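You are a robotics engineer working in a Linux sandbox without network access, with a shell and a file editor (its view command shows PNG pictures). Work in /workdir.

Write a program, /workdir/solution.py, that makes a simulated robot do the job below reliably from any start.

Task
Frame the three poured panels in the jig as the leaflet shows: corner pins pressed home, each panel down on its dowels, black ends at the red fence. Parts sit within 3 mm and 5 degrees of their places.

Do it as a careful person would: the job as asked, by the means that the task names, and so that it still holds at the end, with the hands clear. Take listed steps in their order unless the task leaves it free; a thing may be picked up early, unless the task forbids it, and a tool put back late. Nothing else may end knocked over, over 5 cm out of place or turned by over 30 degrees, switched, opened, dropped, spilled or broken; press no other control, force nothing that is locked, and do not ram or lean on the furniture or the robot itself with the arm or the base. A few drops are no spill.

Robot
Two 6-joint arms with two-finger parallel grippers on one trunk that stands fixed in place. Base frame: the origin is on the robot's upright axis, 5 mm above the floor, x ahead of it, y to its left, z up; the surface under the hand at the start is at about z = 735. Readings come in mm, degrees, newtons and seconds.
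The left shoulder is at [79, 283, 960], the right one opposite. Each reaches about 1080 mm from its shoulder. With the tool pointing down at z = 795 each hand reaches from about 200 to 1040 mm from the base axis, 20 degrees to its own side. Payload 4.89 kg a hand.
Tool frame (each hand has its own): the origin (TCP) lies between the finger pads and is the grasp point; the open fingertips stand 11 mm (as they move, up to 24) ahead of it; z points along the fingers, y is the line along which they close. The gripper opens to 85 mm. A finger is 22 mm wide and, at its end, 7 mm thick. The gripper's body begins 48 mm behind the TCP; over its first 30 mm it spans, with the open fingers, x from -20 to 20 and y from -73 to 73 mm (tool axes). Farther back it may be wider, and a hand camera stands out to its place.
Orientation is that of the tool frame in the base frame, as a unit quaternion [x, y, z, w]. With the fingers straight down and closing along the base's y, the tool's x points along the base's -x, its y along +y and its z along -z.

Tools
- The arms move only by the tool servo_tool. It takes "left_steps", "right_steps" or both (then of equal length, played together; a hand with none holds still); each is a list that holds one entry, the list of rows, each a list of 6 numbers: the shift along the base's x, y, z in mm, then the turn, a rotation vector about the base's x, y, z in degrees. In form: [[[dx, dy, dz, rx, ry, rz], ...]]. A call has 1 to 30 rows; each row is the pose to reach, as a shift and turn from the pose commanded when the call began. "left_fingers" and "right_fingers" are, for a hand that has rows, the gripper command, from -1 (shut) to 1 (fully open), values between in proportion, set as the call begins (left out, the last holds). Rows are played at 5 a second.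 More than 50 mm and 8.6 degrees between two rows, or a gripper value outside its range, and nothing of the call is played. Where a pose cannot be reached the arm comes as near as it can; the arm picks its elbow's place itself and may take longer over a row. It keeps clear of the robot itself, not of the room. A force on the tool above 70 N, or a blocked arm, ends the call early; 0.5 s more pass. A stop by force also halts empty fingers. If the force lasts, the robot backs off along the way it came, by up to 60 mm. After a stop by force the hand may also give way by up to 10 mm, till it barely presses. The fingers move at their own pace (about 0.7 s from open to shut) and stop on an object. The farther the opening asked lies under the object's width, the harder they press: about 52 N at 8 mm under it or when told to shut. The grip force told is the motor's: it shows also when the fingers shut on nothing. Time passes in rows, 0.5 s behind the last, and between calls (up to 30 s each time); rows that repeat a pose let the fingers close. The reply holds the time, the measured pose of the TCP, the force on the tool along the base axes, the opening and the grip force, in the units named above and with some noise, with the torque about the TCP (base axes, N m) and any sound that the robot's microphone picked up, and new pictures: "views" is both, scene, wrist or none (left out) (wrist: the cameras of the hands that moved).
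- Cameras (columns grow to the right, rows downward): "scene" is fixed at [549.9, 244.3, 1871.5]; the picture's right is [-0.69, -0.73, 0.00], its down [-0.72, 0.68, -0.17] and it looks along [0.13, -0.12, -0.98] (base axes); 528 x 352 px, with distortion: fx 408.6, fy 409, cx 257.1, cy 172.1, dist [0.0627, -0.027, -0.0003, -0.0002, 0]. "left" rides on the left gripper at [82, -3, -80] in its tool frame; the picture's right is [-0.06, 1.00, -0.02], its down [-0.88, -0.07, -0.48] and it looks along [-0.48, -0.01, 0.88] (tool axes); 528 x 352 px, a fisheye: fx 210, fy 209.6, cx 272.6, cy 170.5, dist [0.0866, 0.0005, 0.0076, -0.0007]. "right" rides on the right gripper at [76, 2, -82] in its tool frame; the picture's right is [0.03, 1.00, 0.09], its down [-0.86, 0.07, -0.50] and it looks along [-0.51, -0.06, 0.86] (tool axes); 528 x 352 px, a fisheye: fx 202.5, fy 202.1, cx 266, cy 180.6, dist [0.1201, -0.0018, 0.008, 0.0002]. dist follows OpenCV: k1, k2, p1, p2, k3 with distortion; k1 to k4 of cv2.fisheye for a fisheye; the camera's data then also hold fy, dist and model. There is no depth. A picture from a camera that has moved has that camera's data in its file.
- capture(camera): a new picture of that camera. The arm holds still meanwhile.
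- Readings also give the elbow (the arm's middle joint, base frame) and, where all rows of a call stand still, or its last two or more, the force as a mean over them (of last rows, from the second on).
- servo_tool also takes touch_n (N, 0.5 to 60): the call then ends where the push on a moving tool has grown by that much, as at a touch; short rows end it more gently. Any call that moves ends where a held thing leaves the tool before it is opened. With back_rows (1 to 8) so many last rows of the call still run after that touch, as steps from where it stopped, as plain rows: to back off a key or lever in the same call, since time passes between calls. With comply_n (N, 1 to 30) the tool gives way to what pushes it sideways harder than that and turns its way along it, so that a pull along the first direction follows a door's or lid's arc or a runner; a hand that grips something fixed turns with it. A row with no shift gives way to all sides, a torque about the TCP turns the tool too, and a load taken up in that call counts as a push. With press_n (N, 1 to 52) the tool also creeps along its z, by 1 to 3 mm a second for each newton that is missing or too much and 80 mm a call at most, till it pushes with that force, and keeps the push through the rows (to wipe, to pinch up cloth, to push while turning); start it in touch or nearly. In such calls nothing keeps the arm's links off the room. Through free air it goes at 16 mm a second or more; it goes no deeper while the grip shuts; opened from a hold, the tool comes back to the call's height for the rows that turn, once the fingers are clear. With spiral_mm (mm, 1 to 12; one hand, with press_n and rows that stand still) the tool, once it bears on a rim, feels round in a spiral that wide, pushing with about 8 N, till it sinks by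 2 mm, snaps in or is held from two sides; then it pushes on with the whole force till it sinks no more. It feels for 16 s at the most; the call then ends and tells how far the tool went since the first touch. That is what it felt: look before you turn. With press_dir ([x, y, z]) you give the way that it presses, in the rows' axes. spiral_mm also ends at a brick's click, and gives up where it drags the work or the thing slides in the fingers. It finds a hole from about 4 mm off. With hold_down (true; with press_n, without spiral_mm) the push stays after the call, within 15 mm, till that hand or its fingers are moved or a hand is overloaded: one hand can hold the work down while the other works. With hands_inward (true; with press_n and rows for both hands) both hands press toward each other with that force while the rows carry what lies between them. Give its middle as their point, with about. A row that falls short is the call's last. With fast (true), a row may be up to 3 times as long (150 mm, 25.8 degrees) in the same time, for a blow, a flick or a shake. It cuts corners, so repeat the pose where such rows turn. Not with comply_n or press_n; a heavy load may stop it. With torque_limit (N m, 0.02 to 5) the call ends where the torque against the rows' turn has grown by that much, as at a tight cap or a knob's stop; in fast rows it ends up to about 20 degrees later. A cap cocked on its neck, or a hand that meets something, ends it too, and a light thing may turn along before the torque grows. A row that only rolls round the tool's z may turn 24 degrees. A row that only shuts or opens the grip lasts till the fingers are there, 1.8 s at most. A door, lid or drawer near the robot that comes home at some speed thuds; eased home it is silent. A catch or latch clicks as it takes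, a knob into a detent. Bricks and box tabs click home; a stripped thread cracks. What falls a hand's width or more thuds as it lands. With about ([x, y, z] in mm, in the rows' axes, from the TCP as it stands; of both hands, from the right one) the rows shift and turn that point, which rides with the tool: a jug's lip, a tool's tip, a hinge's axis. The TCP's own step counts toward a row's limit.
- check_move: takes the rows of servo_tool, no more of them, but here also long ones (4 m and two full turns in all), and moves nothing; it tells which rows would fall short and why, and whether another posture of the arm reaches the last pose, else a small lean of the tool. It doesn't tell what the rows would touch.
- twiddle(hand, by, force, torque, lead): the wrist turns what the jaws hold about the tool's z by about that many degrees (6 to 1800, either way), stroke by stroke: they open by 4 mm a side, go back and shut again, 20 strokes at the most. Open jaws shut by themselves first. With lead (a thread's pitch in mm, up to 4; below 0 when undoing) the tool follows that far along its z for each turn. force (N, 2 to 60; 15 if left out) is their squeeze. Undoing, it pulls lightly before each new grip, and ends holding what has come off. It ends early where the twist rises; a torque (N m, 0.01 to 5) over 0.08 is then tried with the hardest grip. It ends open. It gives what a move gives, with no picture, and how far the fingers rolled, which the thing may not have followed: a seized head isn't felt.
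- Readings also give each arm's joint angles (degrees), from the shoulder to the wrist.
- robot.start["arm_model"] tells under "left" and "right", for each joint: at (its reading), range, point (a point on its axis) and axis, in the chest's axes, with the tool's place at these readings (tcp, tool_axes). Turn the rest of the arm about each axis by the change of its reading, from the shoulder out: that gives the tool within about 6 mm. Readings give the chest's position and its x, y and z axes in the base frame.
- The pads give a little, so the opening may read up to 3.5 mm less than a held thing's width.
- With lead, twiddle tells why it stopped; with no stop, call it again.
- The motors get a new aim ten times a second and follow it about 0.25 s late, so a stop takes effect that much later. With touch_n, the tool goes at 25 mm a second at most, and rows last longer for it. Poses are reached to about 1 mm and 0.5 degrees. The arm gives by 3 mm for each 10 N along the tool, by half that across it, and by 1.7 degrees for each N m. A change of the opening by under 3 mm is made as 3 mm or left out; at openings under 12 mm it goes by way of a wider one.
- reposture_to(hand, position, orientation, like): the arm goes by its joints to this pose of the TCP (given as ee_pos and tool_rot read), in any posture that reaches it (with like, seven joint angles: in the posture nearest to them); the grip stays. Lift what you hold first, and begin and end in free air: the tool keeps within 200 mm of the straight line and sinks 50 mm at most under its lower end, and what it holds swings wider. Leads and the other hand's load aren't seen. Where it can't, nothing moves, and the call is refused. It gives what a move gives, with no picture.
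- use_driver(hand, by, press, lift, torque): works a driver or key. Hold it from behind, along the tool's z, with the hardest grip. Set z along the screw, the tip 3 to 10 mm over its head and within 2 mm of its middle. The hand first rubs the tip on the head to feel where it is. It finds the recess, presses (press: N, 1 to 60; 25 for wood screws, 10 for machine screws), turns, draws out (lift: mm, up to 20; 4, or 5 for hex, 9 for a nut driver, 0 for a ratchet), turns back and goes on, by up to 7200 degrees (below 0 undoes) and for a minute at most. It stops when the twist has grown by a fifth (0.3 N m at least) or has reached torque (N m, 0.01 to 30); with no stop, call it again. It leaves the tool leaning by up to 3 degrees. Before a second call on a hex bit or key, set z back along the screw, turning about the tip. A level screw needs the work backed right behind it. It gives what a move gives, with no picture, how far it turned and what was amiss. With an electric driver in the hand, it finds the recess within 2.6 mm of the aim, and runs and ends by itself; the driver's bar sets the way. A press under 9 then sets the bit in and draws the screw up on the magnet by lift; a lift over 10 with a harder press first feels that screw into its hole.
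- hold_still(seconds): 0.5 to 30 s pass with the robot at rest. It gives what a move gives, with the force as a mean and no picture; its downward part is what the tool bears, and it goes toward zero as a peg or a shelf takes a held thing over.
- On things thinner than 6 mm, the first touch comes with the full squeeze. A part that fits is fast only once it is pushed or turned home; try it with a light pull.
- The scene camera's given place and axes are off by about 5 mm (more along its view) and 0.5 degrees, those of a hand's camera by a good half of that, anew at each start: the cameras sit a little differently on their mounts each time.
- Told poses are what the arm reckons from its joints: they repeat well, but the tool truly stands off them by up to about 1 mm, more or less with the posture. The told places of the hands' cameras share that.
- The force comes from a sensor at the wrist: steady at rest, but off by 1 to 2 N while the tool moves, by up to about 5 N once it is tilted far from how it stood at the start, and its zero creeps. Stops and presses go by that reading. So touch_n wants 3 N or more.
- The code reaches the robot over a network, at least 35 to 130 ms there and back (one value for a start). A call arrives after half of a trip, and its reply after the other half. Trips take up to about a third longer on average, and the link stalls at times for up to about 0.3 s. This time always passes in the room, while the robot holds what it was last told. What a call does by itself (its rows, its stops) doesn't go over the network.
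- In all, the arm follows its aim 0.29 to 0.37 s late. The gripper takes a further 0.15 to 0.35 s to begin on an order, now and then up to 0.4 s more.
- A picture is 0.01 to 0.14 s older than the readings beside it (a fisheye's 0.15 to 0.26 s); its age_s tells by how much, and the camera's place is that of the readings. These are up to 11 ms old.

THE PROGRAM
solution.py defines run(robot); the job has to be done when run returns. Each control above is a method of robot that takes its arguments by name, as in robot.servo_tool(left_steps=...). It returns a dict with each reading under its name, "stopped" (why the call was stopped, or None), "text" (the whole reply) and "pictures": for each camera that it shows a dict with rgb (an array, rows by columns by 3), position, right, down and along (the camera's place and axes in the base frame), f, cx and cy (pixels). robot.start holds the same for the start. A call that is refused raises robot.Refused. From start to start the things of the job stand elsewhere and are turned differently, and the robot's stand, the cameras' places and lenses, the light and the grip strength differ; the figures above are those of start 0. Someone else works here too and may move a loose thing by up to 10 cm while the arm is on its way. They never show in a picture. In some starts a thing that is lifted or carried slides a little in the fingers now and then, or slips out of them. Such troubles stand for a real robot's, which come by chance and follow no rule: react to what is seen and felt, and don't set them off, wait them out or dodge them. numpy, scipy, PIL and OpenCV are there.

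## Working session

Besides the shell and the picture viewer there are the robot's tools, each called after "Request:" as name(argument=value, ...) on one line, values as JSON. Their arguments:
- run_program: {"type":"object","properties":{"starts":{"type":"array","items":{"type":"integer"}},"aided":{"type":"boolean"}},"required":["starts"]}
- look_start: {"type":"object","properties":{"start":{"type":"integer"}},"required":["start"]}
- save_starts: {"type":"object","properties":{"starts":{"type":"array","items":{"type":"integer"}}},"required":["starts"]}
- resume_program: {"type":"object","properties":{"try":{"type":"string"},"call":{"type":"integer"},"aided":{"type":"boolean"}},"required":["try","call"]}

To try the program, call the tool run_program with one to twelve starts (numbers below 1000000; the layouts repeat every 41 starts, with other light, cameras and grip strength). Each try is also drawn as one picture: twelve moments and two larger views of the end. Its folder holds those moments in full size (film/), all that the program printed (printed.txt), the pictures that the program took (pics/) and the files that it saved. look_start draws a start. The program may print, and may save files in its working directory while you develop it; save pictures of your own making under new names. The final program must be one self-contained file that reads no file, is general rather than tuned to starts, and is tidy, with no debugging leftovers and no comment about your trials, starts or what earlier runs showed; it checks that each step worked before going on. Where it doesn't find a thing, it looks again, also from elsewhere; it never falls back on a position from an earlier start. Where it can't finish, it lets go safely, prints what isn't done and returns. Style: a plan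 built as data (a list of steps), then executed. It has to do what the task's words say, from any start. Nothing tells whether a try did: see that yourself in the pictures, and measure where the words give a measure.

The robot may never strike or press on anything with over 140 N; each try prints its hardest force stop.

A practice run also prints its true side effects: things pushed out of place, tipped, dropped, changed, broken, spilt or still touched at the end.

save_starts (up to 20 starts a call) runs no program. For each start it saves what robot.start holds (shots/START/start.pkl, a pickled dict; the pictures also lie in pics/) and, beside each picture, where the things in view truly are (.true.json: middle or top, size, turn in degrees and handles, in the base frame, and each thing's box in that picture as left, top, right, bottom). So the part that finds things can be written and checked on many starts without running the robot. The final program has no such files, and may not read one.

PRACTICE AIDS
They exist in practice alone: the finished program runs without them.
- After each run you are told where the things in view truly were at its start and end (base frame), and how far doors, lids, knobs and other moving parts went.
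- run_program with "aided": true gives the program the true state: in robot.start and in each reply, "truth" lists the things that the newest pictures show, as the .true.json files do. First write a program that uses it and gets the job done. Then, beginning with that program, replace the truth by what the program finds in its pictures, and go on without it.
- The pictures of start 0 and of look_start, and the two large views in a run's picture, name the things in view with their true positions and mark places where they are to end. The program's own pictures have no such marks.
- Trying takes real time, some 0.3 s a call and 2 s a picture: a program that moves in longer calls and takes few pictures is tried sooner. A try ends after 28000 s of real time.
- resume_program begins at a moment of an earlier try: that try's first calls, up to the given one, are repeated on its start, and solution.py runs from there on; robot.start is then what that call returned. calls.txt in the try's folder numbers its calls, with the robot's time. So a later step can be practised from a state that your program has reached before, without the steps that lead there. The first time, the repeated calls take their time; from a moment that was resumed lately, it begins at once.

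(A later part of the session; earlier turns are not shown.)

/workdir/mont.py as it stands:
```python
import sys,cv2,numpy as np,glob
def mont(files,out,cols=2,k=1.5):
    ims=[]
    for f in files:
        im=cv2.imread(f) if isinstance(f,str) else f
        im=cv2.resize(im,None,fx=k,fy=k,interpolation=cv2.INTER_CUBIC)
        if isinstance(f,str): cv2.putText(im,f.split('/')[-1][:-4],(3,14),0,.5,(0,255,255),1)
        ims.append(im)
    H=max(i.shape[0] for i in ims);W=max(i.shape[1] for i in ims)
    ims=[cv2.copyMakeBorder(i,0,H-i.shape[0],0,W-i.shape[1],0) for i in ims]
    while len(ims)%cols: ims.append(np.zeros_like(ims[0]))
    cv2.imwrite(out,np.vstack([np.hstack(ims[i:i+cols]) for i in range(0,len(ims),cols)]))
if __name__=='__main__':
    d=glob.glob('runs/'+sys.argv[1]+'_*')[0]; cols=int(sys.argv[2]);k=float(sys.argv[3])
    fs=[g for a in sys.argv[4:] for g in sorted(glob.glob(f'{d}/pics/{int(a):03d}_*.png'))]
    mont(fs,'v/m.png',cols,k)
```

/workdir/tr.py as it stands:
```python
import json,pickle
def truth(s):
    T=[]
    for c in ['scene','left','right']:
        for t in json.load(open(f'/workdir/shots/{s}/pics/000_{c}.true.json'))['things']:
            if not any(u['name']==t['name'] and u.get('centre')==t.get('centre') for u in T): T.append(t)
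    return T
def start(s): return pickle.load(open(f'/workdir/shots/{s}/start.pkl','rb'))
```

```bash
cd /workdir && cat src/e_arm.py src/f_bench.py
```

```text
# ---------------------------------------------------------------- the arms

class Setback(Exception):
    """Something did not go as meant."""


UPPER_ARM, FOREARM, SIDE_OFFSET, WRIST, HAND = 425.0, 392.0, 134.0, 100.0, 242.0
GIVE = 0.47             # mm for each newton of a press
JOINT_RANGES = np.array([(-120, 120), (-70, 105), (16, 158), (20, 235), (22, 158), (-169, 169)])


def hand_balls(opening):
    """Balls (x, y, z, radius in the tool frame) that cover the fingers, the gripper, its camera and the wrist."""
    tip, half = tip_length(opening), opening / 2
    balls = [(0, 0, -68, 22), (0, 0, -112, 40), (0, 0, -170, 48), (0, 0, -242, 65), (80, 0, -84, 25)]
    for side in (-1, 1):
        balls += [(x, side * (half + 3.5), tip - z, 3.5) for x in (-8, -3, 3, 8) for z in (3.5, 9, 16, 24, 32)]
        balls += [(0, side * (half + 18), tip - 54, 16), (0, side * 52, -66, 22)]
    return np.array(balls, float)


class Arm:
    """One arm: its readings, what it can reach, and moves to poses given in the base frame."""

    def __init__(self, robot, side):
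        self.robot, self.side, self.sign = robot, side, 1 if side == "left" else -1
        self.base = np.add(robot.start["chest position"], robot.start["arm_model"][side]["point"][0])
        self.mount_error = np.eye(4)
        self.read(robot.start)
        self.aim = self.tool

    def read(self, reply):
        axes = Rotation.from_quat(reply[f"{self.side}_tool_rot"]).as_matrix()
        self.tool, self.opening = pose(reply[f"{self.side}_ee_pos"], axes), reply[f"{self.side}_grip_width"]
        self.push, self.heard = reply[f"{self.side}_force"][2], str(reply.get("heard"))

    def view(self, reply=None):
        reply = reply or self.robot.capture(camera=self.side)
        return View(reply["pictures"][self.side], self.tool, self.opening, self.mount_error)

    def posture(self, T):
        """The joint angles for a tool pose, and the place of the forearm's end."""
        x, z = T[:3, 0], T[:3, 2]
        wrist = T[:3, 3] - HAND * z - self.base
        swivel = heading(wrist) + self.sign * np.degrees(np.arcsin(min(SIDE_OFFSET / np.hypot(*wrist[:2]), 1)))
        ahead, aside = level(swivel), level(swivel + 90)
        link = unit(np.cross(z, aside))
        end = wrist - WRIST * link
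        span = (end @ ahead) ** 2 + end[2] ** 2
        elbow = np.arccos(np.clip((span - UPPER_ARM ** 2 - FOREARM ** 2) / (2 * UPPER_ARM * FOREARM), -1, 1))
        shoulder = (np.arctan2(end @ ahead, end[2])
                    - np.arctan2(FOREARM * np.sin(elbow), UPPER_ARM + FOREARM * np.cos(elbow)))
        angles = np.degrees([shoulder, elbow, shoulder + elbow + np.arctan2(link[2], link @ ahead),
                             np.pi / 2 + self.sign * np.arcsin(z @ aside),
                             self.sign * np.arctan2(x @ np.cross(z, link), -x @ link)])
        return np.array([-self.sign * swivel, *angles]), self.base + end

    def reaches(self, T):
        angles, _ = self.posture(T)
        wrist = T[:3, 3] - HAND * T[:3, 2]
        return ((angles > JOINT_RANGES[:, 0]).all() and (angles < JOINT_RANGES[:, 1]).all()
                and np.hypot(*(wrist - self.base)[:2]) > 265 and wrist[0] > 150 and np.hypot(*wrist[:2]) > 260)

    def line(self, start, goal, step=45.0, bulge=(0, 0, 0)):
        """Poses from start to goal, rolling the way round that the wrist's range allows."""
        leans = [swing(-UP, T[:3, 2]) for T in (start, goal)]
        yaws = [heading(turn(-lean) @ T[:3, 0]) for lean, T in zip(leans, (start, goal))]
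        change = self.posture(goal)[0] - self.posture(start)[0]
        roll = self.sign * (change[5] - change[0])
        roll += wrap(yaws[1] - yaws[0] - roll)
        way, tilt, bulge = goal[:3, 3] - start[:3, 3], leans[1] - leans[0], np.asarray(bulge, float)
        count = int(np.ceil(max((np.linalg.norm(way) + np.pi * np.linalg.norm(bulge)) / step,
                                (abs(roll) + np.linalg.norm(tilt)) / 8, 1)))
        return [pose(start[:3, 3] + t * way + np.sin(np.pi * t) * bulge,
                     turn(leans[0] + t * tilt) @ tool_axes(yaws[0] + t * roll))
                for t in np.arange(1, count + 1) / count]

    def play(self, poses, opening=None, **options):
        """Play the poses as rows; returns why the arm stopped early, if it did."""
        if opening is not None:
            options[f"{self.side}_fingers"] = float(np.clip(opening / 42.5 - 1, -1, 1))
        for first in range(0, len(poses), 30):
            batch = poses[first:first + 30]
            rows = [np.r_[T[:3, 3] - self.aim[:3, 3], turn_of(T @ inverse(self.aim))].tolist() for T in batch]
            reply = self.robot.servo_tool(**{f"{self.side}_steps": [rows]}, **options)
            self.read(reply)
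            self.aim = batch[-1]
            if reply["stopped"] or np.linalg.norm(self.tool[:3, 3] - self.aim[:3, 3]) > 9:
                self.aim = self.tool
                return reply["stopped"] or "the arm fell short"
        return None

    def follow(self, poses, opening=None):
        """Move through free air, and let the pose reached correct the idea of what was commanded."""
        stopped = self.play(poses, opening)
        if stopped:
            raise Setback(stopped)
        error = inverse(self.aim) @ self.tool
        share = 0.35 if np.linalg.norm(error[:3, 3]) < 1.3 else 1.0
        self.aim = self.aim @ pose(share * error[:3, 3], turn(share * turn_of(error)))

    def move(self, goal, step=45.0, opening=None):
        self.follow(self.line(self.aim, goal, step), opening)

    def shift(self, by, step=20.0):
        self.move(shifted(self.aim, by), step)

    def fingers(self, opening):
        self.play([self.aim], opening)

    def feel(self, goal, step=2.0, force=3.5):
        """Move straight toward the goal until something is touched; tells whether it was."""
        start, way = self.aim, unit(goal[:3, 3] - self.aim[:3, 3])
        stopped = self.play(self.line(start, goal, step), touch_n=force)
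        if stopped and "as was asked" not in stopped:
            raise Setback(stopped)
        if stopped:
            self.aim = shifted(start, way * (way @ (self.tool[:3, 3] - start[:3, 3])))
        return bool(stopped)

    def press(self, force, rows=6, **options):
        """Press straight down. The arm gives, so what is commanded then lies deeper than the tool."""
        stopped = self.play([self.aim] * rows, press_n=force, press_dir=[0, 0, -1], **options)
        self.aim = shifted(self.tool, -UP * GIVE * max(self.push, 0))
        trace("press", force, options, self.tool[:3, 3], self.push, self.heard, (stopped or "")[30:90])

    def ease(self, by=0.0):
        """Take the push off, and rise by so much."""
        self.move(shifted(self.tool, UP * by), 10)


# ---------------------------------------------------------------- the workbench and the way round it

@dataclass(eq=False)
class Part:
    kind: str
    shape: object
    pose: np.ndarray
    colour: str = ""
    seat: object = None                                             # where it is seated, once it is
    shades: np.ndarray = field(default_factory=lambda: np.full(2, 3.0))     # of a panel's ends
    failed_grips: list = field(default_factory=list)

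    @property
    def place(self):
        return self.pose[:3, 3]


TABLE_Z = 735.0         # roughly, until it is measured on the jig
OVERHEAD = 1075.0       # a TCP height that clears everything on the table
COUNTS = {"long bar": 2, "short bar": 2, "panel": 1, "pin": 4}          # of each colour
SURE = 0.47             # the least quality of a fit that counts as seeing a part
DETOURS = [(0, 0, 0)] + [size * way for size in (70, 150, 250) for way in [*map(level, range(0, 360, 45)), UP]]


class Bench:
    """What is known of the things on the table, and safe moves of the working arm among them."""

    def __init__(self, robot):
        self.robot, self.arm = robot, Arm(robot, "left")
        self.table, self.scale, self.shapes = TABLE_Z, 1.0, {}
        self.jig = self.leaflet = None
        self.parts, self.decoys, self.colours = [], [], ()

    def clearance(self, T, opening, skip=None):
        """The least distance of the hand at this pose from the jig and the parts."""
        balls = hand_balls(opening)
        return min((part.shape.distance(apply(inverse(part.pose) @ T, balls[:, :3])) - balls[:, 3]).min()
                   for part in [self.jig, *self.parts] if part is not skip)

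    def is_free(self, T, load=()):
        """Whether the arm reaches this pose and keeps off the leaflet, with a load given as balls."""
        if not self.arm.reaches(T):
            return False
        balls = np.array([*hand_balls(40), *load])
        centres, radii = np.vstack([apply(T, balls[:, :3]), self.arm.posture(T)[1]]), np.append(balls[:, 3], 70)
        if self.leaflet is None:
            return (centres[:, 2] - radii).min() > OVERHEAD - 35
        return (self.leaflet.shape.distance(apply(inverse(self.leaflet.pose), centres)) > radii).all()

    def is_near(self, place):
        return np.linalg.norm((place - self.arm.base)[:2]) < 1120

    def raised(self, T):
        """The pose, lifted if need be so that the fingers and their load pass over all the parts."""
        least = OVERHEAD if self.leaflet is None else self.table + 88
        return shifted(T, UP * max(0.0, least - T[2, 3]))

    def travel(self, goal, opening=None, load=()):
        """Go up, across and down to the goal, round whatever is in the way, and come to rest."""
        arm = self.arm
        start, end = self.raised(arm.aim), self.raised(goal)
        for bulge in DETOURS:
            across = arm.line(start, end, bulge=bulge)
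            if all(self.is_free(T, load) for T in across[:-1]):
                arm.follow(arm.line(arm.aim, start, 25) + across + arm.line(end, goal, 20) + [goal], opening)
                return
        raise Setback("no free way for the arm")

    def look(self, target, distance, yaw, pitch=0.0, opening=None):
        """A picture of the target, from the pose nearest to the one asked that the arm can take."""
        outward = np.cross(-UP, level(heading(target - self.arm.base)))
        choices = itertools.product(range(-180, 180, 30), range(-30, 50, 10), (0, 50, 100))
        for roll, lean, farther in sorted(choices, key=lambda c: abs(c[0]) + 1.5 * abs(c[1]) + c[2]):
            axes = turn(lean * outward) @ tool_axes(yaw + roll, pitch + 7)
            in_tool = (80, 0, -80) + (distance + farther) * turn([0, -7, 0])[:, 2]
            T = pose(target - axes @ in_tool, axes)
            if self.is_free(self.raised(T)):
                self.travel(self.raised(T), opening)
                return self.arm.view()
        raise Setback("no place to look from")

    def park_idle_arm(self):
        idle = Arm(self.robot, "right")
        idle.move(self.raised(idle.tool))
        idle.move(pose((420, -420, 1100), tool_axes(160)))
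        idle.move(pose((250, -690, 1100), tool_axes(120)))

    def find_jig(self):
        """Find the jig roughly, from high above."""
        middle = np.array([600, 200, TABLE_Z + 12])
        self.wide_views = [View(self.robot.start["pictures"]["scene"]), self.arm.view(self.robot.start)]
        for lookout in ((0, 200, 0), (0, -250, 0), (-100, 500, 0), (200, 0, 0), (0, 0, 0)):
            for guess, score in itertools.islice(spot_jig(self.wide_views[-2:], middle, 750), 2):
                if score > 0.1 and self.is_near(guess[:3, 3]) and self.confirm_jig(guess[:3, 3]):
                    return
            view = self.look(middle + lookout, 430, 180)
            self.wide_views += [View(self.robot.capture(camera="scene")["pictures"]["scene"]), view]
        raise Setback("the jig was not found")

    def confirm_jig(self, place):
        view = self.look(place, 420, 180)
        guess, _ = next(spot_jig([view], place, 300), (pose(place), 0))
        fits = [(*fit_pose(Shape(**KIT["jig"], scale=scale), guess, [view], [20, 20, 8, 0.1, 0.1, 0.1], 12), scale)
                for scale in np.arange(0.88, 1.13, 0.03)]
        T, fit, self.scale = max(fits, key=lambda found: found[1].support)
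        trace("jig", T, fit.support, self.scale)
        self.jig = Part("jig", Shape(**KIT["jig"], scale=self.scale), T)
        self.wide_views.append(view)
        self.jig_views = [view]
        return fit.support > 0.45

    def find_leaflet(self):
        """Find the leaflet, to keep clear of it, and read the order of the panels."""
        for yaw in (90, 270, 0, 180):
            self.wide_views.append(self.look(self.jig.place, 420, yaw))
            for foot, score in itertools.islice(spot_leaflet(self.wide_views, self.jig.pose), 2):
                trace("foot", foot, score)
                view = self.look(apply(card_on(foot), (60, 60, 0)), 400, heading(foot[:3, 0]) - 90, -18 - yaw / 30)
                self.colours, drawing = read_leaflet(view, foot)
                if self.colours:
                    self.foot = foot @ pose((apply(inverse(foot), drawing)[0] - 125, 0, 0))
                    self.leaflet = Part("leaflet", Shape([((-245, 0, -200), (245, 345, 15))]), card_on(self.foot))
                    trace("leaflet foot", self.foot)
                    return
        raise Setback("the leaflet could not be read")

    def calibrate(self):
        """Measure the kit's size, the table's height and the error of the camera's mount on the jig."""
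        T, views, facing = self.jig.pose, self.jig_views, heading(self.foot[:3, 0]) - 90
        for aside, distance, yaw, pitch in ((-60, 290, 0, -15), (60, 200, -70, 0), (0, 200, 0, -25),
                                            (-60, 200, 70, 30)):
            views.append(self.look(T[:3, 3] + aside * self.foot[:3, 0], distance, facing + yaw, pitch))
            for _ in range(2):
                T, self.scale, self.arm.mount_error, fit = fit_jig_and_mount(T, self.scale, views)
            trace("calibrated", T, self.scale, self.arm.mount_error, fit.support)
        if fit.support < 0.5:
            raise Setback("the jig could not be measured")
        self.shapes = {kind: Shape(**sizes, scale=self.scale) for kind, sizes in KIT.items()}
        self.shapes["pin"] = PinShape(self.scale)
        self.jig, self.table = Part("jig", self.shapes["jig"], T), T[2, 3] - 12 * self.scale
        self.lost_at = self.jig.place

    def seated(self):
        return [part for part in self.parts if part.seat]

    def loose(self, kind, colour=""):
        """The loose parts of a kind, those nearest to the jig first."""
        found = [part for part in self.parts if not part.seat and part.kind == kind and colour in ("", part.colour)]
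        return sorted(found, key=lambda part: np.linalg.norm(part.place - self.jig.place))

    def assembly(self):
        """The jig and the bars and panels in it, as one shape."""
        members = [(KIT["jig"], pose())] + [(KIT[part.kind], part.seat.poses(1.0)[0])
                                            for part in self.seated() if part.kind in KIT]
        return Shape(*([apply(T, item) for sizes, T in members for item in sizes.get(key, ())]
                       for key in ("boxes", "holes")), self.scale)

    def follow_jig(self, views):
        """Measure the jig anew, since it lies loose; tells whether it was about where it had been."""
        shape, blockers = self.assembly(), [part for part in self.parts if not part.seat]

        def fitted(guess, pictures, search):
            return fit_pose(shape, guess, pictures, [search, search, 3, 0.01, 0.001, 0.001], search, blockers)

        T, fit = fitted(self.jig.pose, views, 5)
        trace("jig", inverse(self.jig.pose) @ T, fit.support, fit.count)
        stayed = fit.support > 0.4
        for yaw in (180, 90, 270):
            if fit.support > 0.4:
                break
            view = self.look(self.jig.place, 380, yaw, -10)
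            guesses = [T, *(guess for guess, _ in itertools.islice(spot_filled_jig(view, self.jig.place), 2))]
            T, fit = max((fitted(guess, [view], 12) for guess in guesses), key=lambda found: found[1].support)
            trace("jig again", inverse(self.jig.pose) @ T, fit.support, fit.count)
        if fit.support <= 0.4:
            raise Setback("the jig is not where it was")
        motion = T @ inverse(self.jig.pose)
        for part in [self.jig, *self.seated()]:
            part.pose = motion @ part.pose
        return stayed

    def overlaps(self, part, other):
        points = np.linspace(0.7 * part.shape.low[0], 0.7 * part.shape.high[0], 9)[:, None] * (1, 0, 0)
        points = apply(inverse(other.pose) @ part.pose, points + part.shape.boxes[0].mean(0))
        return (other.shape.distance(points) < 3).mean() > 0.35

    def measure(self, part, views, search):
        """Fit a loose part to the pictures; gives how well they bear it out."""
        if part.kind == "pin":
            part.pose, quality = measure_pin(part.shape, part.place, views)
            return quality
        blockers = [other for other in self.parts if other is not part and not self.overlaps(part, other)]
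        part.pose, quality = measure_block(part.kind, part.shape, part.pose, views, search, blockers)
        if part.kind == "panel" and quality > SURE:
            shares = paint(part.shape, part.pose, views)
            part.colour = max(shares, key=shares.get)
            part.shades = np.minimum(part.shades, end_shades(part.shape, part.pose, views))
            if part.shades[1] < part.shades[0]:
                part.pose, part.shades = part.pose @ flat_pose((0, 0, 0), 180), part.shades[::-1]
        return quality

    def recognise(self, kind, views, middle, half):
        """Add to the known parts those of this kind that the pictures show round this place."""
        shape, middle = self.shapes[kind], np.array([*middle[:2], self.table + 6])
        if abs(apply(inverse(self.jig.pose), middle)[:2]).max() < 150:
            middle += 12 * UP
        if kind == "pin":
            found = [(score, Part(kind, shape, T))
                     for T, score in itertools.islice(spot_pins(views, middle + 6 * UP, half), 16)]
        else:
            parts = [Part(kind, shape, T) for T, _ in itertools.islice(spot_blocks(views, kind, shape, middle, half), 8)]
            found = [(self.measure(part, views, (14, 6, 6)), part) for part in parts]
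        for quality, part in sorted(found, key=lambda item: -item[0]):
            known = [other for other in self.parts if (other.kind, other.colour) == (kind, part.colour)]
            if (quality > SURE and len(known) < COUNTS[kind] and self.is_near(part.place)
                    and not any(self.overlaps(part, other) for other in self.parts) and not self.is_decoy(part)):
                self.parts.append(part)
                trace("found", kind, part.colour, part.pose, quality, part.shades)

    def is_decoy(self, part):
        """Whether a supposed pin is a dowel, or something that a closer look has ruled out."""
        dowels = [apply(bar.pose, np.multiply((x, 16, 13), self.scale))
                  for bar in self.parts if bar.kind == "long bar" for x in (-70, 0, 70)]
        return part.kind == "pin" and any(np.linalg.norm((part.place - place)[:2]) < 12
                                          for place in dowels + self.decoys)

    def survey(self, middle, kinds, yaw=0.0, distance=390.0):
        """Look over the table round this place."""
        yaw += heading(self.foot[:3, 0]) - 90
        views = [self.look(middle + aside * distance * level(yaw + 40), distance, yaw, 0, 85)
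                 for aside in (-0.2, 0.2)]
        for kind in kinds:
            self.recognise(kind, views, middle, 0.6 * distance)

    def beside_jig(self):
        return [self.jig.place + side * 330 * self.foot[:3, 0] for side in (1, -1)]

    def take_stock(self):
        for middle in self.beside_jig():
            self.survey(middle, COUNTS)

    def close_views(self, part):
        """Two pictures of a part, one from either side."""
        yaw = heading(self.arm.base - part.place)
        if part.kind != "pin":
            yaw += wrap(2 * (heading(part.pose[:3, 1]) - yaw)) / 2
        distance = 150 + 0.3 * part.shape.high[0]
        return [self.look(part.place, distance, yaw, pitch, 40) for pitch in (-26, 24)]

    def examine(self, part):
        """Measure a loose part from close by, or forget it if it is not there."""
        views, expected = self.close_views(part), part.place
        if part.kind == "pin":
            part.pose = next(spot_pins(views, part.place, 14), (part.pose,))[0]
        quality = self.measure(part, views, (10, 5, 5))
        trace("examined", part.kind, part.colour, part.pose, quality, part.shades)
        if quality > SURE:
            return True
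        self.parts.remove(part)
        self.decoys.append(expected)
        self.lost_at = expected
        return False

    def fetchable(self, kind, colour):
        """A loose part of this kind, freshly measured; searches the table if none is known."""
        def lookouts():
            for yaw in (0, 90, -45):
                yield self.lost_at, [kind], yaw, 250
                for middle in sorted([self.jig.place, *self.beside_jig()],
                                     key=lambda place: np.linalg.norm(place - self.lost_at)):
                    yield middle, [kind], yaw, 330

        search = lookouts()
        while True:
            for part in self.loose(kind, colour):
                if self.examine(part) and colour == part.colour:
                    return part
            lookout = next(search, None)
            if lookout is None:
                self.decoys, self.parts = [], self.seated()
                self.take_stock()
                raise Setback(f"no {kind} was found")
            self.survey(*lookout)
```

```bash
cd /workdir && cat src/g_job.py hook.py build.sh dev.py
```

```text
# ---------------------------------------------------------------- taking parts and seating them

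@dataclass(frozen=True)
class Seat:
    """A part's place in the jig, at the kit's nominal size."""
    kind: str
    place: tuple
    yaws: tuple                 # the ways round that the part may go in
    slot: int = None            # a panel's place in the leaflet's order

    def poses(self, scale):
        upright = turn([0, 90, 0]) if self.kind == "pin" else np.eye(3)
        return [pose(np.multiply(self.place, scale), turn(UP * yaw) @ upright) for yaw in self.yaws]


@dataclass
class Grip:
    pose: np.ndarray            # the tool's pose in the part's frame
    width: float
    cost: float
    final: bool = True          # whether the part can be seated from it, or has to be set down and taken anew
    gap: float = 9.0            # how much wider the fingers are as they come down
    grounded: bool = False      # whether the fingertips feel for the ground first


def finger_pose(corner, yaw, pitch, width):
    """The tool's pose that puts the lowest edge of the fingertips at this corner."""
    axes = tool_axes(yaw, pitch)
    return pose(corner - axes @ (-11 * np.sign(pitch), 0, tip_length(width)), axes)


# Where bars and panels are held: best distance from the middle, place across, fingertips' height, width.
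HOLDS = {"long bar": (35, -15.1, 9, 22), "short bar": (15, 0, 7.5, 22), "panel": (0, 0, 6, 50)}


def block_grips(part, scale):
    best, across, height, width = np.multiply(HOLDS[part.kind], scale)
    for yaw, ahead, pitch, roll in itertools.product((0, 180), best + 17.5 * scale * np.arange(-7, 5),
                                                     range(-30, 50, 10), (0, 15, -15, 28, -28)):
        if abs(ahead) < part.shape.boxes[0, 1, 0] - 10:
            middle = ahead * level(yaw) + (0, across, height)
            T = finger_pose(-10 * np.sign(pitch) * level(yaw), yaw, pitch, width)
            final = abs(ahead) < 56 * scale and pitch < 35 and not roll
            cost = abs(ahead - best) / 2 + abs(pitch - 9) + 3 * abs(roll) + 100 * (not final)
            yield Grip(pose(middle, turn([roll, 0, 0])) @ T, width, cost, final, 9 + abs(roll) / 3)


def pin_grips(part, on_plate):
    """A standing pin is taken from above. A lying one is taken aslant by the top of its head, so that
    it can be turned upright; for that it is first laid on the jig's plate, where there is room."""
    shape, width = part.shape, 2 * part.shape.radius
    ground = (1.3 - shape.radius) * UP
    if part.pose[2, 0] < -0.7:
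        for yaw, pitch in itertools.product(range(0, 360, 30), (0, -12, 12)):
            T = finger_pose((1.2 - shape.half_head) * UP - 10 * np.sign(pitch) * level(yaw), yaw, pitch, width)
            yield Grip(inverse(part.pose) @ shifted(T, part.place), width, abs(pitch) + abs(yaw - 180) / 30)
        return
    if on_plate:
        for pitch in (56, 50, 44):
            yield Grip(finger_pose(ground - (0.7 * shape.half_head, 0, 0), 0, pitch, width), width, 56 - pitch,
                       grounded=True, gap=11)
    for yaw, ahead, pitch in itertools.product(range(0, 360, 90), (0, 6, -6), (0, -15, 15)):
        endwise = yaw % 180 > 0
        middle, span = ((shape.low[0] + shape.tip) / 2, shape.tip - shape.low[0]) if endwise else (1.0, width)
        T = finger_pose(ground + (middle, 0, 0) + (ahead - 10 * np.sign(pitch)) * level(yaw), yaw, pitch, span)
        yield Grip(T, span, 100 + 12 * endwise + abs(ahead) + abs(pitch), False, 8, True)


class Job(Bench):
    """The handling of the parts."""

    held = None                 # the part in the fingers; grip tells how, and source where it came from

    def can_put(self, T, part, grip):
        return (self.is_free(T) and self.is_free(self.raised(T))
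                and self.clearance(shifted(T, UP), grip.width + grip.gap, part) > 0.3)

    def goals(self, part, grip, seat):
        """Poses in the jig's frame to bring the part to: its seat, or else the free middle of the plate."""
        if grip.final:
            return seat.poses(self.scale)
        if part.kind == "panel":
            return []
        goals = [flat_pose(-part.shape.low[2] * UP, yaw) for yaw in (0, 180)]
        if part.kind != "pin":
            return goals
        aslant = next(pin_grips(Part("pin", part.shape, pose()), True))
        goals = [flat_pose(part.shape.radius * UP + 8 * level(yaw), yaw) for yaw in range(0, 360, 15)]
        goals = [goal for goal in goals if self.can_put(self.jig.pose @ goal @ aslant.pose, part, aslant)]
        return sorted(goals, key=lambda goal: self.strain(self.jig.pose @ goal @ aslant.pose))[:3]

    def strain(self, T):
        """How near the joints come to their limits at this pose."""
        angles = self.arm.posture(T)[0]
        return (((angles - JOINT_RANGES.mean(1)) / np.ptp(JOINT_RANGES, axis=1)) ** 4).sum()

    def choose(self, part, seat):
        """The best grip that is possible both where the part lies and where it goes, and that goal."""
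        in_jig = apply(inverse(self.jig.pose), part.place)
        grips = (pin_grips(part, (abs(in_jig[:2]) < (65, 30)).all()) if part.kind == "pin"
                 else block_grips(part, self.scale))

        def cost(grip):
            fingers = [apply(other.pose, [(0, side * other.width / 2, 20) for side in (-1, 1)])
                       for other in (grip, *part.failed_grips)]
            apart = [min(abs(fingers[0] - other).sum(), abs(fingers[0] - other[::-1]).sum()) for other in fingers[1:]]
            return (grip.cost + sum(max(0.0, 14 - distance / 2) for distance in apart)
                    + 20 * self.strain(part.pose @ grip.pose))

        for grip in sorted(grips, key=cost):
            if self.can_put(part.pose @ grip.pose, part, grip):
                goals = [goal for goal in self.goals(part, grip, seat)
                         if self.can_put(self.jig.pose @ goal @ grip.pose, part, grip)]
                if goals:
                    return grip, min(goals, key=lambda goal: self.strain(self.jig.pose @ goal @ grip.pose))
        raise Setback(f"there is no room to take the {part.kind}")

    def level_pin(self, part):
        """Settle a lying pin's pose: on the white plate its edges tell how it tilts."""
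        if abs(part.pose[2, 0]) < 0.7:
            part.pose = flat_pose(part.place, heading(part.pose[:3, 0]))

    def pick(self, part, grip):
        arm, T = self.arm, part.pose @ grip.pose
        trace("pick", part.kind, grip.pose, grip.cost, grip.final)
        part.failed_grips.append(grip)
        self.travel(shifted(T, 22 * UP if part.kind == "pin" else 16 * UP), grip.width + grip.gap)
        if arm.feel(shifted(T, -4 * UP * grip.grounded), 2.5):
            trace("touched", arm.tool[2, 3] - T[2, 3])
            if arm.tool[2, 3] > T[2, 3] + (4 if grip.grounded else 3):
                raise Setback(f"the fingers met something beside the {part.kind}")
            arm.shift(1.0 * UP)
        arm.fingers(0)
        self.held, self.grip, self.source = part, grip, arm.aim
        self.in_hand = inverse(grip.pose @ pose(apply(inverse(T), arm.tool[:3, 3]) * (1, 0, 1)))
        trace("gripped", arm.opening, grip.width)
        self.check_grip()
        part.failed_grips.pop()

    def check_grip(self):
        if not -3.5 < self.arm.opening - self.grip.width < (2 if self.grip.final else 8):
            raise Setback(f"the {self.held.kind} is not square between the fingers")

    def carry(self, T):
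        """Bring the held part to this pose."""
        ends = [apply(self.in_hand, (x, 0, 0)) for x in (self.held.shape.low[0], self.held.shape.high[0])]
        self.travel(T @ inverse(self.in_hand), load=[(*end, 30) for end in ends])
        self.check_grip()

    def let_go(self):
        self.held.pose = self.arm.tool @ self.in_hand
        self.arm.fingers(max(self.arm.opening, self.grip.width) + 8)
        self.held = None

    def set_down(self, T):
        self.carry(shifted(T, 14 * UP))
        self.arm.feel(shifted(self.arm.aim, -22 * UP))
        self.let_go()

    def take_aim(self, goal, search):
        """Measure the jig and the held part in one picture; gives the tool's pose that seats the part."""
        arm, part = self.arm, self.held
        for _ in range(3):
            self.carry(shifted(self.jig.pose @ goal, (22 if part.kind == "pin" else 15) * self.scale * UP))
            view, part.pose = arm.view(), arm.tool @ self.in_hand
            if self.follow_jig([view]):
                break
        spread = [2, 0.5, 2, 1, 0.1, 3] if part.kind == "pin" else [search, 0.7, 0.4, 0.3, 0.1, 0.3]
        part.pose, fit = fit_pose(part.shape, part.pose, [view], spread, (search, 1, 1))
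        trace("in hand", fit.x, fit.support, fit.count)
        if fit.support > 0.35:
            self.in_hand = inverse(arm.tool) @ part.pose
        return self.jig.pose @ goal @ inverse(self.in_hand)

    def lower(self, target, seat):
        """Lower the held part into its seat, feeling round if it rides on something; tells whether it is in."""
        arm, allowed = self.arm, 10 if seat.kind == "pin" else 2

        def height():
            return arm.tool[2, 3] - target[2, 3]

        # A short bar comes down outside the long bars' shoulders and is slid in against them.
        outward = self.jig.pose[:3, 0] * np.sign(seat.place[0]) * (seat.kind == "short bar")
        arm.move(shifted(target, 2.3 * outward + (height() - 2) * UP))
        arm.feel(shifted(target, 2.3 * outward - 3 * UP), 1.5)
        trace("lowered", height(), inverse(target) @ arm.tool)
        if height() > allowed and outward.any():
            arm.shift(0.5 * UP - 3.2 * outward, 1.0)
            arm.feel(shifted(arm.aim, -(height() + 3) * UP), 1.5)
            trace("slid", height())
        if height() > allowed:
            arm.press(10, 3, spiral_mm=3)
            arm.ease()
            trace("spiralled", height())
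        return height() < allowed

    def insert(self, goal, seat):
        for search in (3, 12):
            if self.lower(self.take_aim(goal, search), seat):
                break
            self.arm.shift(8 * UP)
        else:
            raise Setback(f"the {seat.kind} does not go into its seat")
        self.let_go()

    def press_pin(self, place):
        """Press on the pin's head with shut fingers until it is home."""
        arm, shape = self.arm, self.shapes["pin"]
        poses = [finger_pose(place + shape.half_head * UP, yaw, 0, 0) for yaw in range(0, 360, 30)]
        home = min(poses, key=lambda T: self.strain(T) + (not self.is_free(T)))
        arm.shift(25 * UP)
        self.travel(shifted(home, 16 * UP), 0)
        if not arm.feel(shifted(home, -4 * UP)):
            raise Setback("the pin is not in its hole")
        trace("pin proud", arm.tool[2, 3] - home[2, 3])
        for force in (15, 28, 40, 52):
            arm.press(force)
            if "snap" in arm.heard:
                break
        is_home = "snap" in arm.heard or arm.tool[2, 3] - home[2, 3] < 1.2
        trace("pin pressed", arm.tool[2, 3] - home[2, 3])
        arm.ease(15)
        if not is_home:
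            raise Setback("the pin does not go home")

    def inspect(self, part, seat):
        """Whether pictures from two sides show the part down in its seat."""
        views = self.close_views(part)
        self.follow_jig(views)
        home = min((self.jig.pose @ T for T in seat.poses(self.scale)),
                   key=lambda T: angle_between(T[:3, 0], part.pose[:3, 0]))
        tilt = np.degrees(4 / part.shape.high[0])
        fits = [fit_pose(part.shape, nudged(home, [0, 0, 0, rise, 0, pitch]), views, [3, 3, 1.5, 3, 1.5, 1.5], 2,
                         [self.jig, *self.seated()]) for rise, pitch in ((0, 0), (4, tilt), (4, -tilt), (7, 0))]
        part.pose, fit = max(fits, key=lambda found: found[1].support)
        ends = np.array([(0.85 * x, 0, 0) for x in (part.shape.low[0], part.shape.high[0])])
        errors = apply(inverse(home) @ part.pose, ends) - ends
        trace("inspected", errors.ravel(), [round(float(f.support), 2) for _, f in fits])
        if part.kind == "panel":
            part.shades = np.minimum(part.shades, end_shades(part.shape, part.pose, views))
        return fit.support > 0.35 and abs(errors).max() < 3 and part.shades[0] <= part.shades[1]

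    def fill(self, seat):
        """Fetch the part for a seat, put it in, and check that it is there."""
        colour = "" if seat.slot is None else self.colours[seat.slot]
        for _ in range(4):
            part = self.fetchable(seat.kind, colour)
            if part.kind == "pin":
                self.level_pin(part)
            grip, goal = self.choose(part, seat)
            self.pick(part, grip)
            if grip.final:
                break
            self.set_down(self.jig.pose @ goal)
        else:
            raise Setback(f"no grip was found that seats the {seat.kind}")
        self.insert(goal, seat)
        if seat.kind == "pin":
            self.press_pin((self.jig.pose @ goal)[:3, 3])
            part.pose = self.jig.pose @ goal
        elif not self.inspect(part, seat):
            raise Setback(f"the {seat.kind} is not down in its seat")
        part.seat = seat

    def recover(self):
        """After a setback, put back what is still held and lift the hand clear."""
        arm = self.arm
        if self.held and arm.opening > 3 and np.linalg.norm(arm.tool[:3, 3] - self.source[:3, 3]) > 5:
            self.travel(shifted(self.source, 14 * UP))
            arm.feel(shifted(self.source, -4 * UP))
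        if self.held:
            self.lost_at = np.array([*arm.tool[:2, 3], self.table])
            self.let_go()
        arm.move(self.raised(arm.aim), 20)

    def withdraw(self):
        self.look(self.jig.place, 330, 180, 0, 85)


# ---------------------------------------------------------------- the plan

@dataclass(frozen=True)
class Step:
    name: str
    action: object
    arguments: tuple = ()
    tries: int = 2


def seating(name, *seat, **options):
    return Step(f"seat the {name}", Job.fill, (Seat(*seat, **options),), tries=6)


PLAN = [
    Step("park the idle arm", Job.park_idle_arm),
    Step("find the jig", Job.find_jig),
    Step("read the leaflet", Job.find_leaflet),
    Step("measure the jig", Job.calibrate),
    Step("take stock of the parts", Job.take_stock),
    seating("long bar at the fence", "long bar", (0, -76.2, 0), (0,)),
    seating("far long bar", "long bar", (0, 76.2, 0), (180,)),
    seating("left short bar", "short bar", (-124, 0, 0), (90, 270)),
    seating("right short bar", "short bar", (124, 0, 0), (90, 270)),
    *(seating(f"{row} {side} pin", "pin", (x, y, 22), range(0, 360, 15))
      for side, x in (("left", -124), ("right", 124)) for row, y in (("near", -91), ("far", 91))),
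    *(seating(f"{side} panel", "panel", (x, 0, 7), (90,), slot=slot)
      for slot, (side, x) in enumerate((("left", -70), ("middle", 0), ("right", 70)))),
    Step("withdraw the hand", Job.withdraw),
]


def attempt(job, step):
    """Do a step, recovering from setbacks; tells whether it worked."""
    for _ in range(step.tries):
        trace("STEP", step.name)
        try:
            step.action(job, *step.arguments)
            return True
        except (Setback, job.robot.Refused) as setback:
            print(f"Setback ({step.name}): {setback}")
            trace("SETBACK", setback)
        for _ in range(2):
            try:
                job.recover()
                break
            except (Setback, job.robot.Refused) as setback:
                print(f"Setback while recovering: {setback}")
    return False


def run(robot):
    job = Job(robot)
    for done, step in enumerate(PLAN):
        if not attempt(job, step):
            print("Not done:", "; ".join(left.name for left in PLAN[done:]))
            return
    print("Done: the frame is pinned and the three panels are seated.")


import pickle, time, zlib
np.set_printoptions(precision=2, suppress=True, linewidth=200)
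LOG = []
def trace(*a):
    def f(x):
        if isinstance(x, np.ndarray) and x.shape == (4, 4):
            return np.r_[x[:3, 3], Rotation.from_matrix(x[:3, :3]).as_euler('ZYX', degrees=True)]
        return round(float(x), 3) if isinstance(x, (float, np.floating)) else x
    import warnings
    with warnings.catch_warnings():
        warnings.simplefilter('ignore'); TRACE.append(' '.join(map(str, [f'[{len(LOG)}]', *map(f, a)])))
TRACE = []
class Logged:
    def __init__(s, robot): s.r = robot; s.start = robot.start; s.Refused = robot.Refused
    def __getattr__(s, name):
        def call(**kw):
            o = getattr(s.r, name)(**kw); LOG.append((name, kw, dict(o))); return o
        return call
_run = run
def run(robot):
    t = time.time(); c = time.process_time()
    try: _run(Logged(robot))
    finally:
        trace('real', time.time() - t, 'cpu', time.process_time() - c)
        open('trace.txt', 'w').write('\n'.join(TRACE) + '\n')
        for _, _, o in LOG:
            o['pictures'] = {k: {a: b for a, b in p.items() if a != 'rgb'} for k, p in (o.get('pictures') or {}).items()}
        pickle.dump((dict(robot.start), LOG), open('log.pkl', 'wb'))
cd /workdir; cat src/*.py hook.py > solution.py; python3 -c "import ast;ast.parse(open('solution.py').read())"
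import glob,pickle,sys,time
for _f in sorted(glob.glob('/workdir/src/[a-z]_*.py')): exec(compile(open(_f).read(),_f,'exec'))
from mont import mont
import tr
np.set_printoptions(precision=2,suppress=True,linewidth=200)
def desc(T): return np.r_[T[:3,3],turn_of(T)]
def start_views(s):
    st=tr.start(s);V={}
    for c in('scene','left','right'):
        tool=None if c=='scene' else pose(st[c+'_ee_pos'],Rotation.from_quat(st[c+'_tool_rot']).as_matrix())
        V[c]=View(st['pictures'][c],tool)
    return V

exec(open('/workdir/hook.py').read())
class _P(list):
    def append(s,x): print(x)
TRACE=_P()
def load(n,s):
    d=f'/workdir/runs/{int(n):03d}_start{s}';st,log=pickle.load(open(d+'/log.pkl','rb'))
    files=sorted(glob.glob(d+'/pics/*.png'),key=lambda f:int(f.split('/')[-1].split('_')[0]));files=[f for f in files if not f.split('/')[-1].startswith('000')]
    k=0
    for _,_,o in log:
        for c,p in o['pictures'].items():
            if k<len(files): p['rgb']=cv2.imread(files[k])[...,::-1].copy();p['file']=files[k]
            k+=1
    if k!=len(files): print('PICS',k,len(files))
    return st,log
class End(Exception): pass
class Replay:
    Refused=KeyError
    def __init__(s,n,start,upto=10**9): s.start,s.log=load(n,start);s.i=0;s.upto=upto;LOG.clear()
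    def __getattr__(s,name):
        def call(**kw):
            if s.i>=min(len(s.log),s.upto) or s.log[s.i][0]!=name: raise End(s.i)
            s.i+=1;LOG.append(0);return s.log[s.i-1][2]
        return call
def cal(n,s):
    import re
    l=[x for x in open(f'/workdir/runs/{int(n):03d}_start{s}/trace.txt') if 'calibrated' in x]
    if not l: return None,1,np.eye(4)
    x=np.array(re.findall(r'-?\d+\.?\d*',l[-1].split('calibrated')[1]),float)
    P=lambda x:pose(x[:3],Rotation.from_euler('ZYX',x[3:6],degrees=True).as_matrix())
    return P(x[:6]),x[6],P(x[7:13])
def views(n,s):
    st,log=load(n,s);ME=cal(n,s)[2];V={};o0=st
    for i,(name,kw,o) in enumerate(log):
        if 'left_ee_pos' in o: o0=o
        if 'left' in o['pictures'] and 'rgb' in o['pictures']['left']:
            v=V[i+1]=View(o['pictures']['left'],pose(o0['left_ee_pos'],Rotation.from_quat(o0['left_tool_rot']).as_matrix()),o0['left_grip_width'],ME);v.truth=o.get('truth');v.raw=o['pictures']['left']['rgb'][...,::-1].copy()
    return V
def bgr(x): return np.uint8(np.clip(x,0,255))[...,::-1].copy()
def true_pose(t,sc):
    n=t['name'];c=np.array(t['centre'])
    if 'corner' in n: return c
    return flat_pose(c-UP*9*sc,t['yaw']+(90 if 'poured' in n else 0))
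```

Request:
run_program(starts=[0,1], aided=true)

```text
start 0: the program ran to its end; ended at 480 s after 216 calls; force stops 0; side effects: none; picture: runs/011_start0/film.png
truly, at the start (base frame, mm): framing jig middle [729.0, 86.0, 744.0], turned -118.0 degrees; long frame bar middle [951.0, 317.0, 750.0], turned 136.0 degrees; short frame bar middle [1000.0, 442.0, 750.0], turned -35.0 degrees; long frame bar middle [896.0, 268.0, 750.0], turned 138.0 degrees; short frame bar middle [993.0, 371.0, 750.0], turned 135.0 degrees; teal poured panel middle [494.0, -275.0, 749.0], turned -124.0 degrees; pink poured panel middle [549.0, -221.0, 749.0], turned -129.0 degrees; purple poured panel middle [624.0, -151.0, 749.0], turned -113.0 degrees; corner pin middle [537.0, -92.0, 747.0], turned -107.0 degrees; corner pin middle [478.0, 9.0, 741.0], turned 95.0 degrees; corner pin middle [431.0, -200.0, 747.0], turned 32.0 degrees; corner pin middle [362.0, -130.0, 741.0], turned -78.0 degrees; panel board middle [542.0, -201.0, 747.0], turned -124.0 degrees; frame bar board middle [962.0, 338.0, 738.0], turned -129.0 degrees; yellow towel middle [765.0, -400.0, 759.0], its own corners [[713.0, -309.0, 757.0], [697.0, -426.0, 736.0], [852.0, -449.0, 736.0], [759.0, -310.0, 736.0]], 19% lying open
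truly, at the end (base frame, mm): framing jig middle [731.0, 86.0, 744.0], turned -118.0 degrees; long frame bar middle [797.0, 52.0, 755.0], turned 62.0 degrees; short frame bar middle [675.0, -19.0, 755.0], turned 152.0 degrees; long frame bar middle [666.0, 121.0, 755.0], turned -118.0 degrees; short frame bar middle [787.0, 193.0, 755.0], turned -28.0 degrees; teal poured panel middle [494.0, -275.0, 749.0], turned -124.0 degrees; pink poured panel middle [549.0, -221.0, 749.0], turned -129.0 degrees; purple poured panel middle [624.0, -151.0, 749.0], turned -113.0 degrees; corner pin middle [538.0, -93.0, 747.0], turned -18.0 degrees; corner pin middle [709.0, 234.0, 760.0], turned 112.0 degrees; corner pin middle [721.0, 73.0, 753.0], turned -44.0 degrees; corner pin middle [362.0, -130.0, 741.0], turned -78.0 degrees; framing leaflet middle [979.0, -147.0, 868.0], turned -127.0 degrees; panel board middle [542.0, -201.0, 747.0], turned -124.0 degrees; frame bar board middle [962.0, 338.0, 738.0], turned -129.0 degrees
Setback (seat the far left pin): the fingers met something beside the pin
Setback (seat the far left pin): the fingers met something beside the pin
Setback (seat the far left pin): the fingers met something beside the pin
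Setback (seat the far left pin): the fingers met something beside the pin
Setback (seat the far left pin): the fingers met something beside the pin
Setback (seat the far left pin): no grip was found that seats the pin
Not done: seat the far left pin; seat the near right pin; seat the far right pin; seat the left panel; seat the middle panel; seat the right panel; withdraw the hand

start 1: the program ran to its end; ended at 860 s after 407 calls; force stops 0; side effects: none; picture: runs/011_start1/film.png
truly, at the start (base frame, mm): framing jig middle [724.0, 9.0, 741.0], turned -133.0 degrees; long frame bar middle [923.0, 221.0, 747.0], turned 134.0 degrees; short frame bar middle [999.0, 292.0, 747.0], turned 136.0 degrees; long frame bar middle [842.0, 195.0, 747.0], turned -46.0 degrees; short frame bar middle [974.0, 249.0, 747.0], turned 133.0 degrees; teal poured panel middle [481.0, -320.0, 746.0], turned -135.0 degrees; pink poured panel middle [603.0, -197.0, 746.0], turned -124.0 degrees; purple poured panel middle [558.0, -258.0, 746.0], turned -120.0 degrees; corner pin middle [534.0, -75.0, 744.0], turned 29.0 degrees; corner pin middle [461.0, -175.0, 744.0], turned 130.0 degrees; corner pin middle [342.0, -135.0, 738.0], turned 52.0 degrees; corner pin middle [413.0, -239.0, 744.0], turned -61.0 degrees; panel board middle [530.0, -228.0, 744.0], turned -127.0 degrees; yellow towel middle [687.0, -468.0, 756.0], its own corners [[644.0, -372.0, 753.0], [616.0, -487.0, 732.0], [768.0, -527.0, 732.0], [690.0, -378.0, 732.0]], 19% lying open; frame bar board middle [932.0, 230.0, 735.0], turned -136.0 degrees
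truly, at the end (base frame, mm): framing jig middle [714.0, 14.0, 741.0], turned -133.0 degrees; long frame bar middle [769.0, -37.0, 752.0], turned 47.0 degrees; short frame bar middle [629.0, -75.0, 752.0], turned -43.0 degrees; long frame bar middle [658.0, 66.0, 752.0], turned -133.0 degrees; short frame bar middle [798.0, 104.0, 752.0], turned -43.0 degrees; teal poured panel middle [481.0, -320.0, 746.0], turned -135.0 degrees; pink poured panel middle [603.0, -197.0, 746.0], turned -124.0 degrees; purple poured panel middle [558.0, -258.0, 746.0], turned -120.0 degrees; corner pin middle [732.0, 166.0, 757.0], turned 142.0 degrees; corner pin middle [705.0, 1.0, 750.0], turned 139.0 degrees; corner pin middle [342.0, -135.0, 738.0], turned 52.0 degrees; corner pin middle [414.0, -238.0, 744.0], turned 28.0 degrees; panel board middle [530.0, -228.0, 744.0], turned -127.0 degrees; frame bar board middle [932.0, 230.0, 735.0], turned -136.0 degrees; framing leaflet middle [983.0, -238.0, 856.0], turned -139.0 degrees
Setback (seat the near left pin): there is no room to take the pin
Setback (seat the far left pin): no grip was found that seats the pin
Setback (seat the far left pin): no grip was found that seats the pin
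Setback (seat the far left pin): no grip was found that seats the pin
Setback (seat the far left pin): no grip was found that seats the pin
Setback (seat the far left pin): no grip was found that seats the pin
Setback (seat the far left pin): no grip was found that seats the pin
Not done: seat the far left pin; seat the near right pin; seat the far right pin; seat the left panel; seat the middle panel; seat the right panel; withdraw the hand
```

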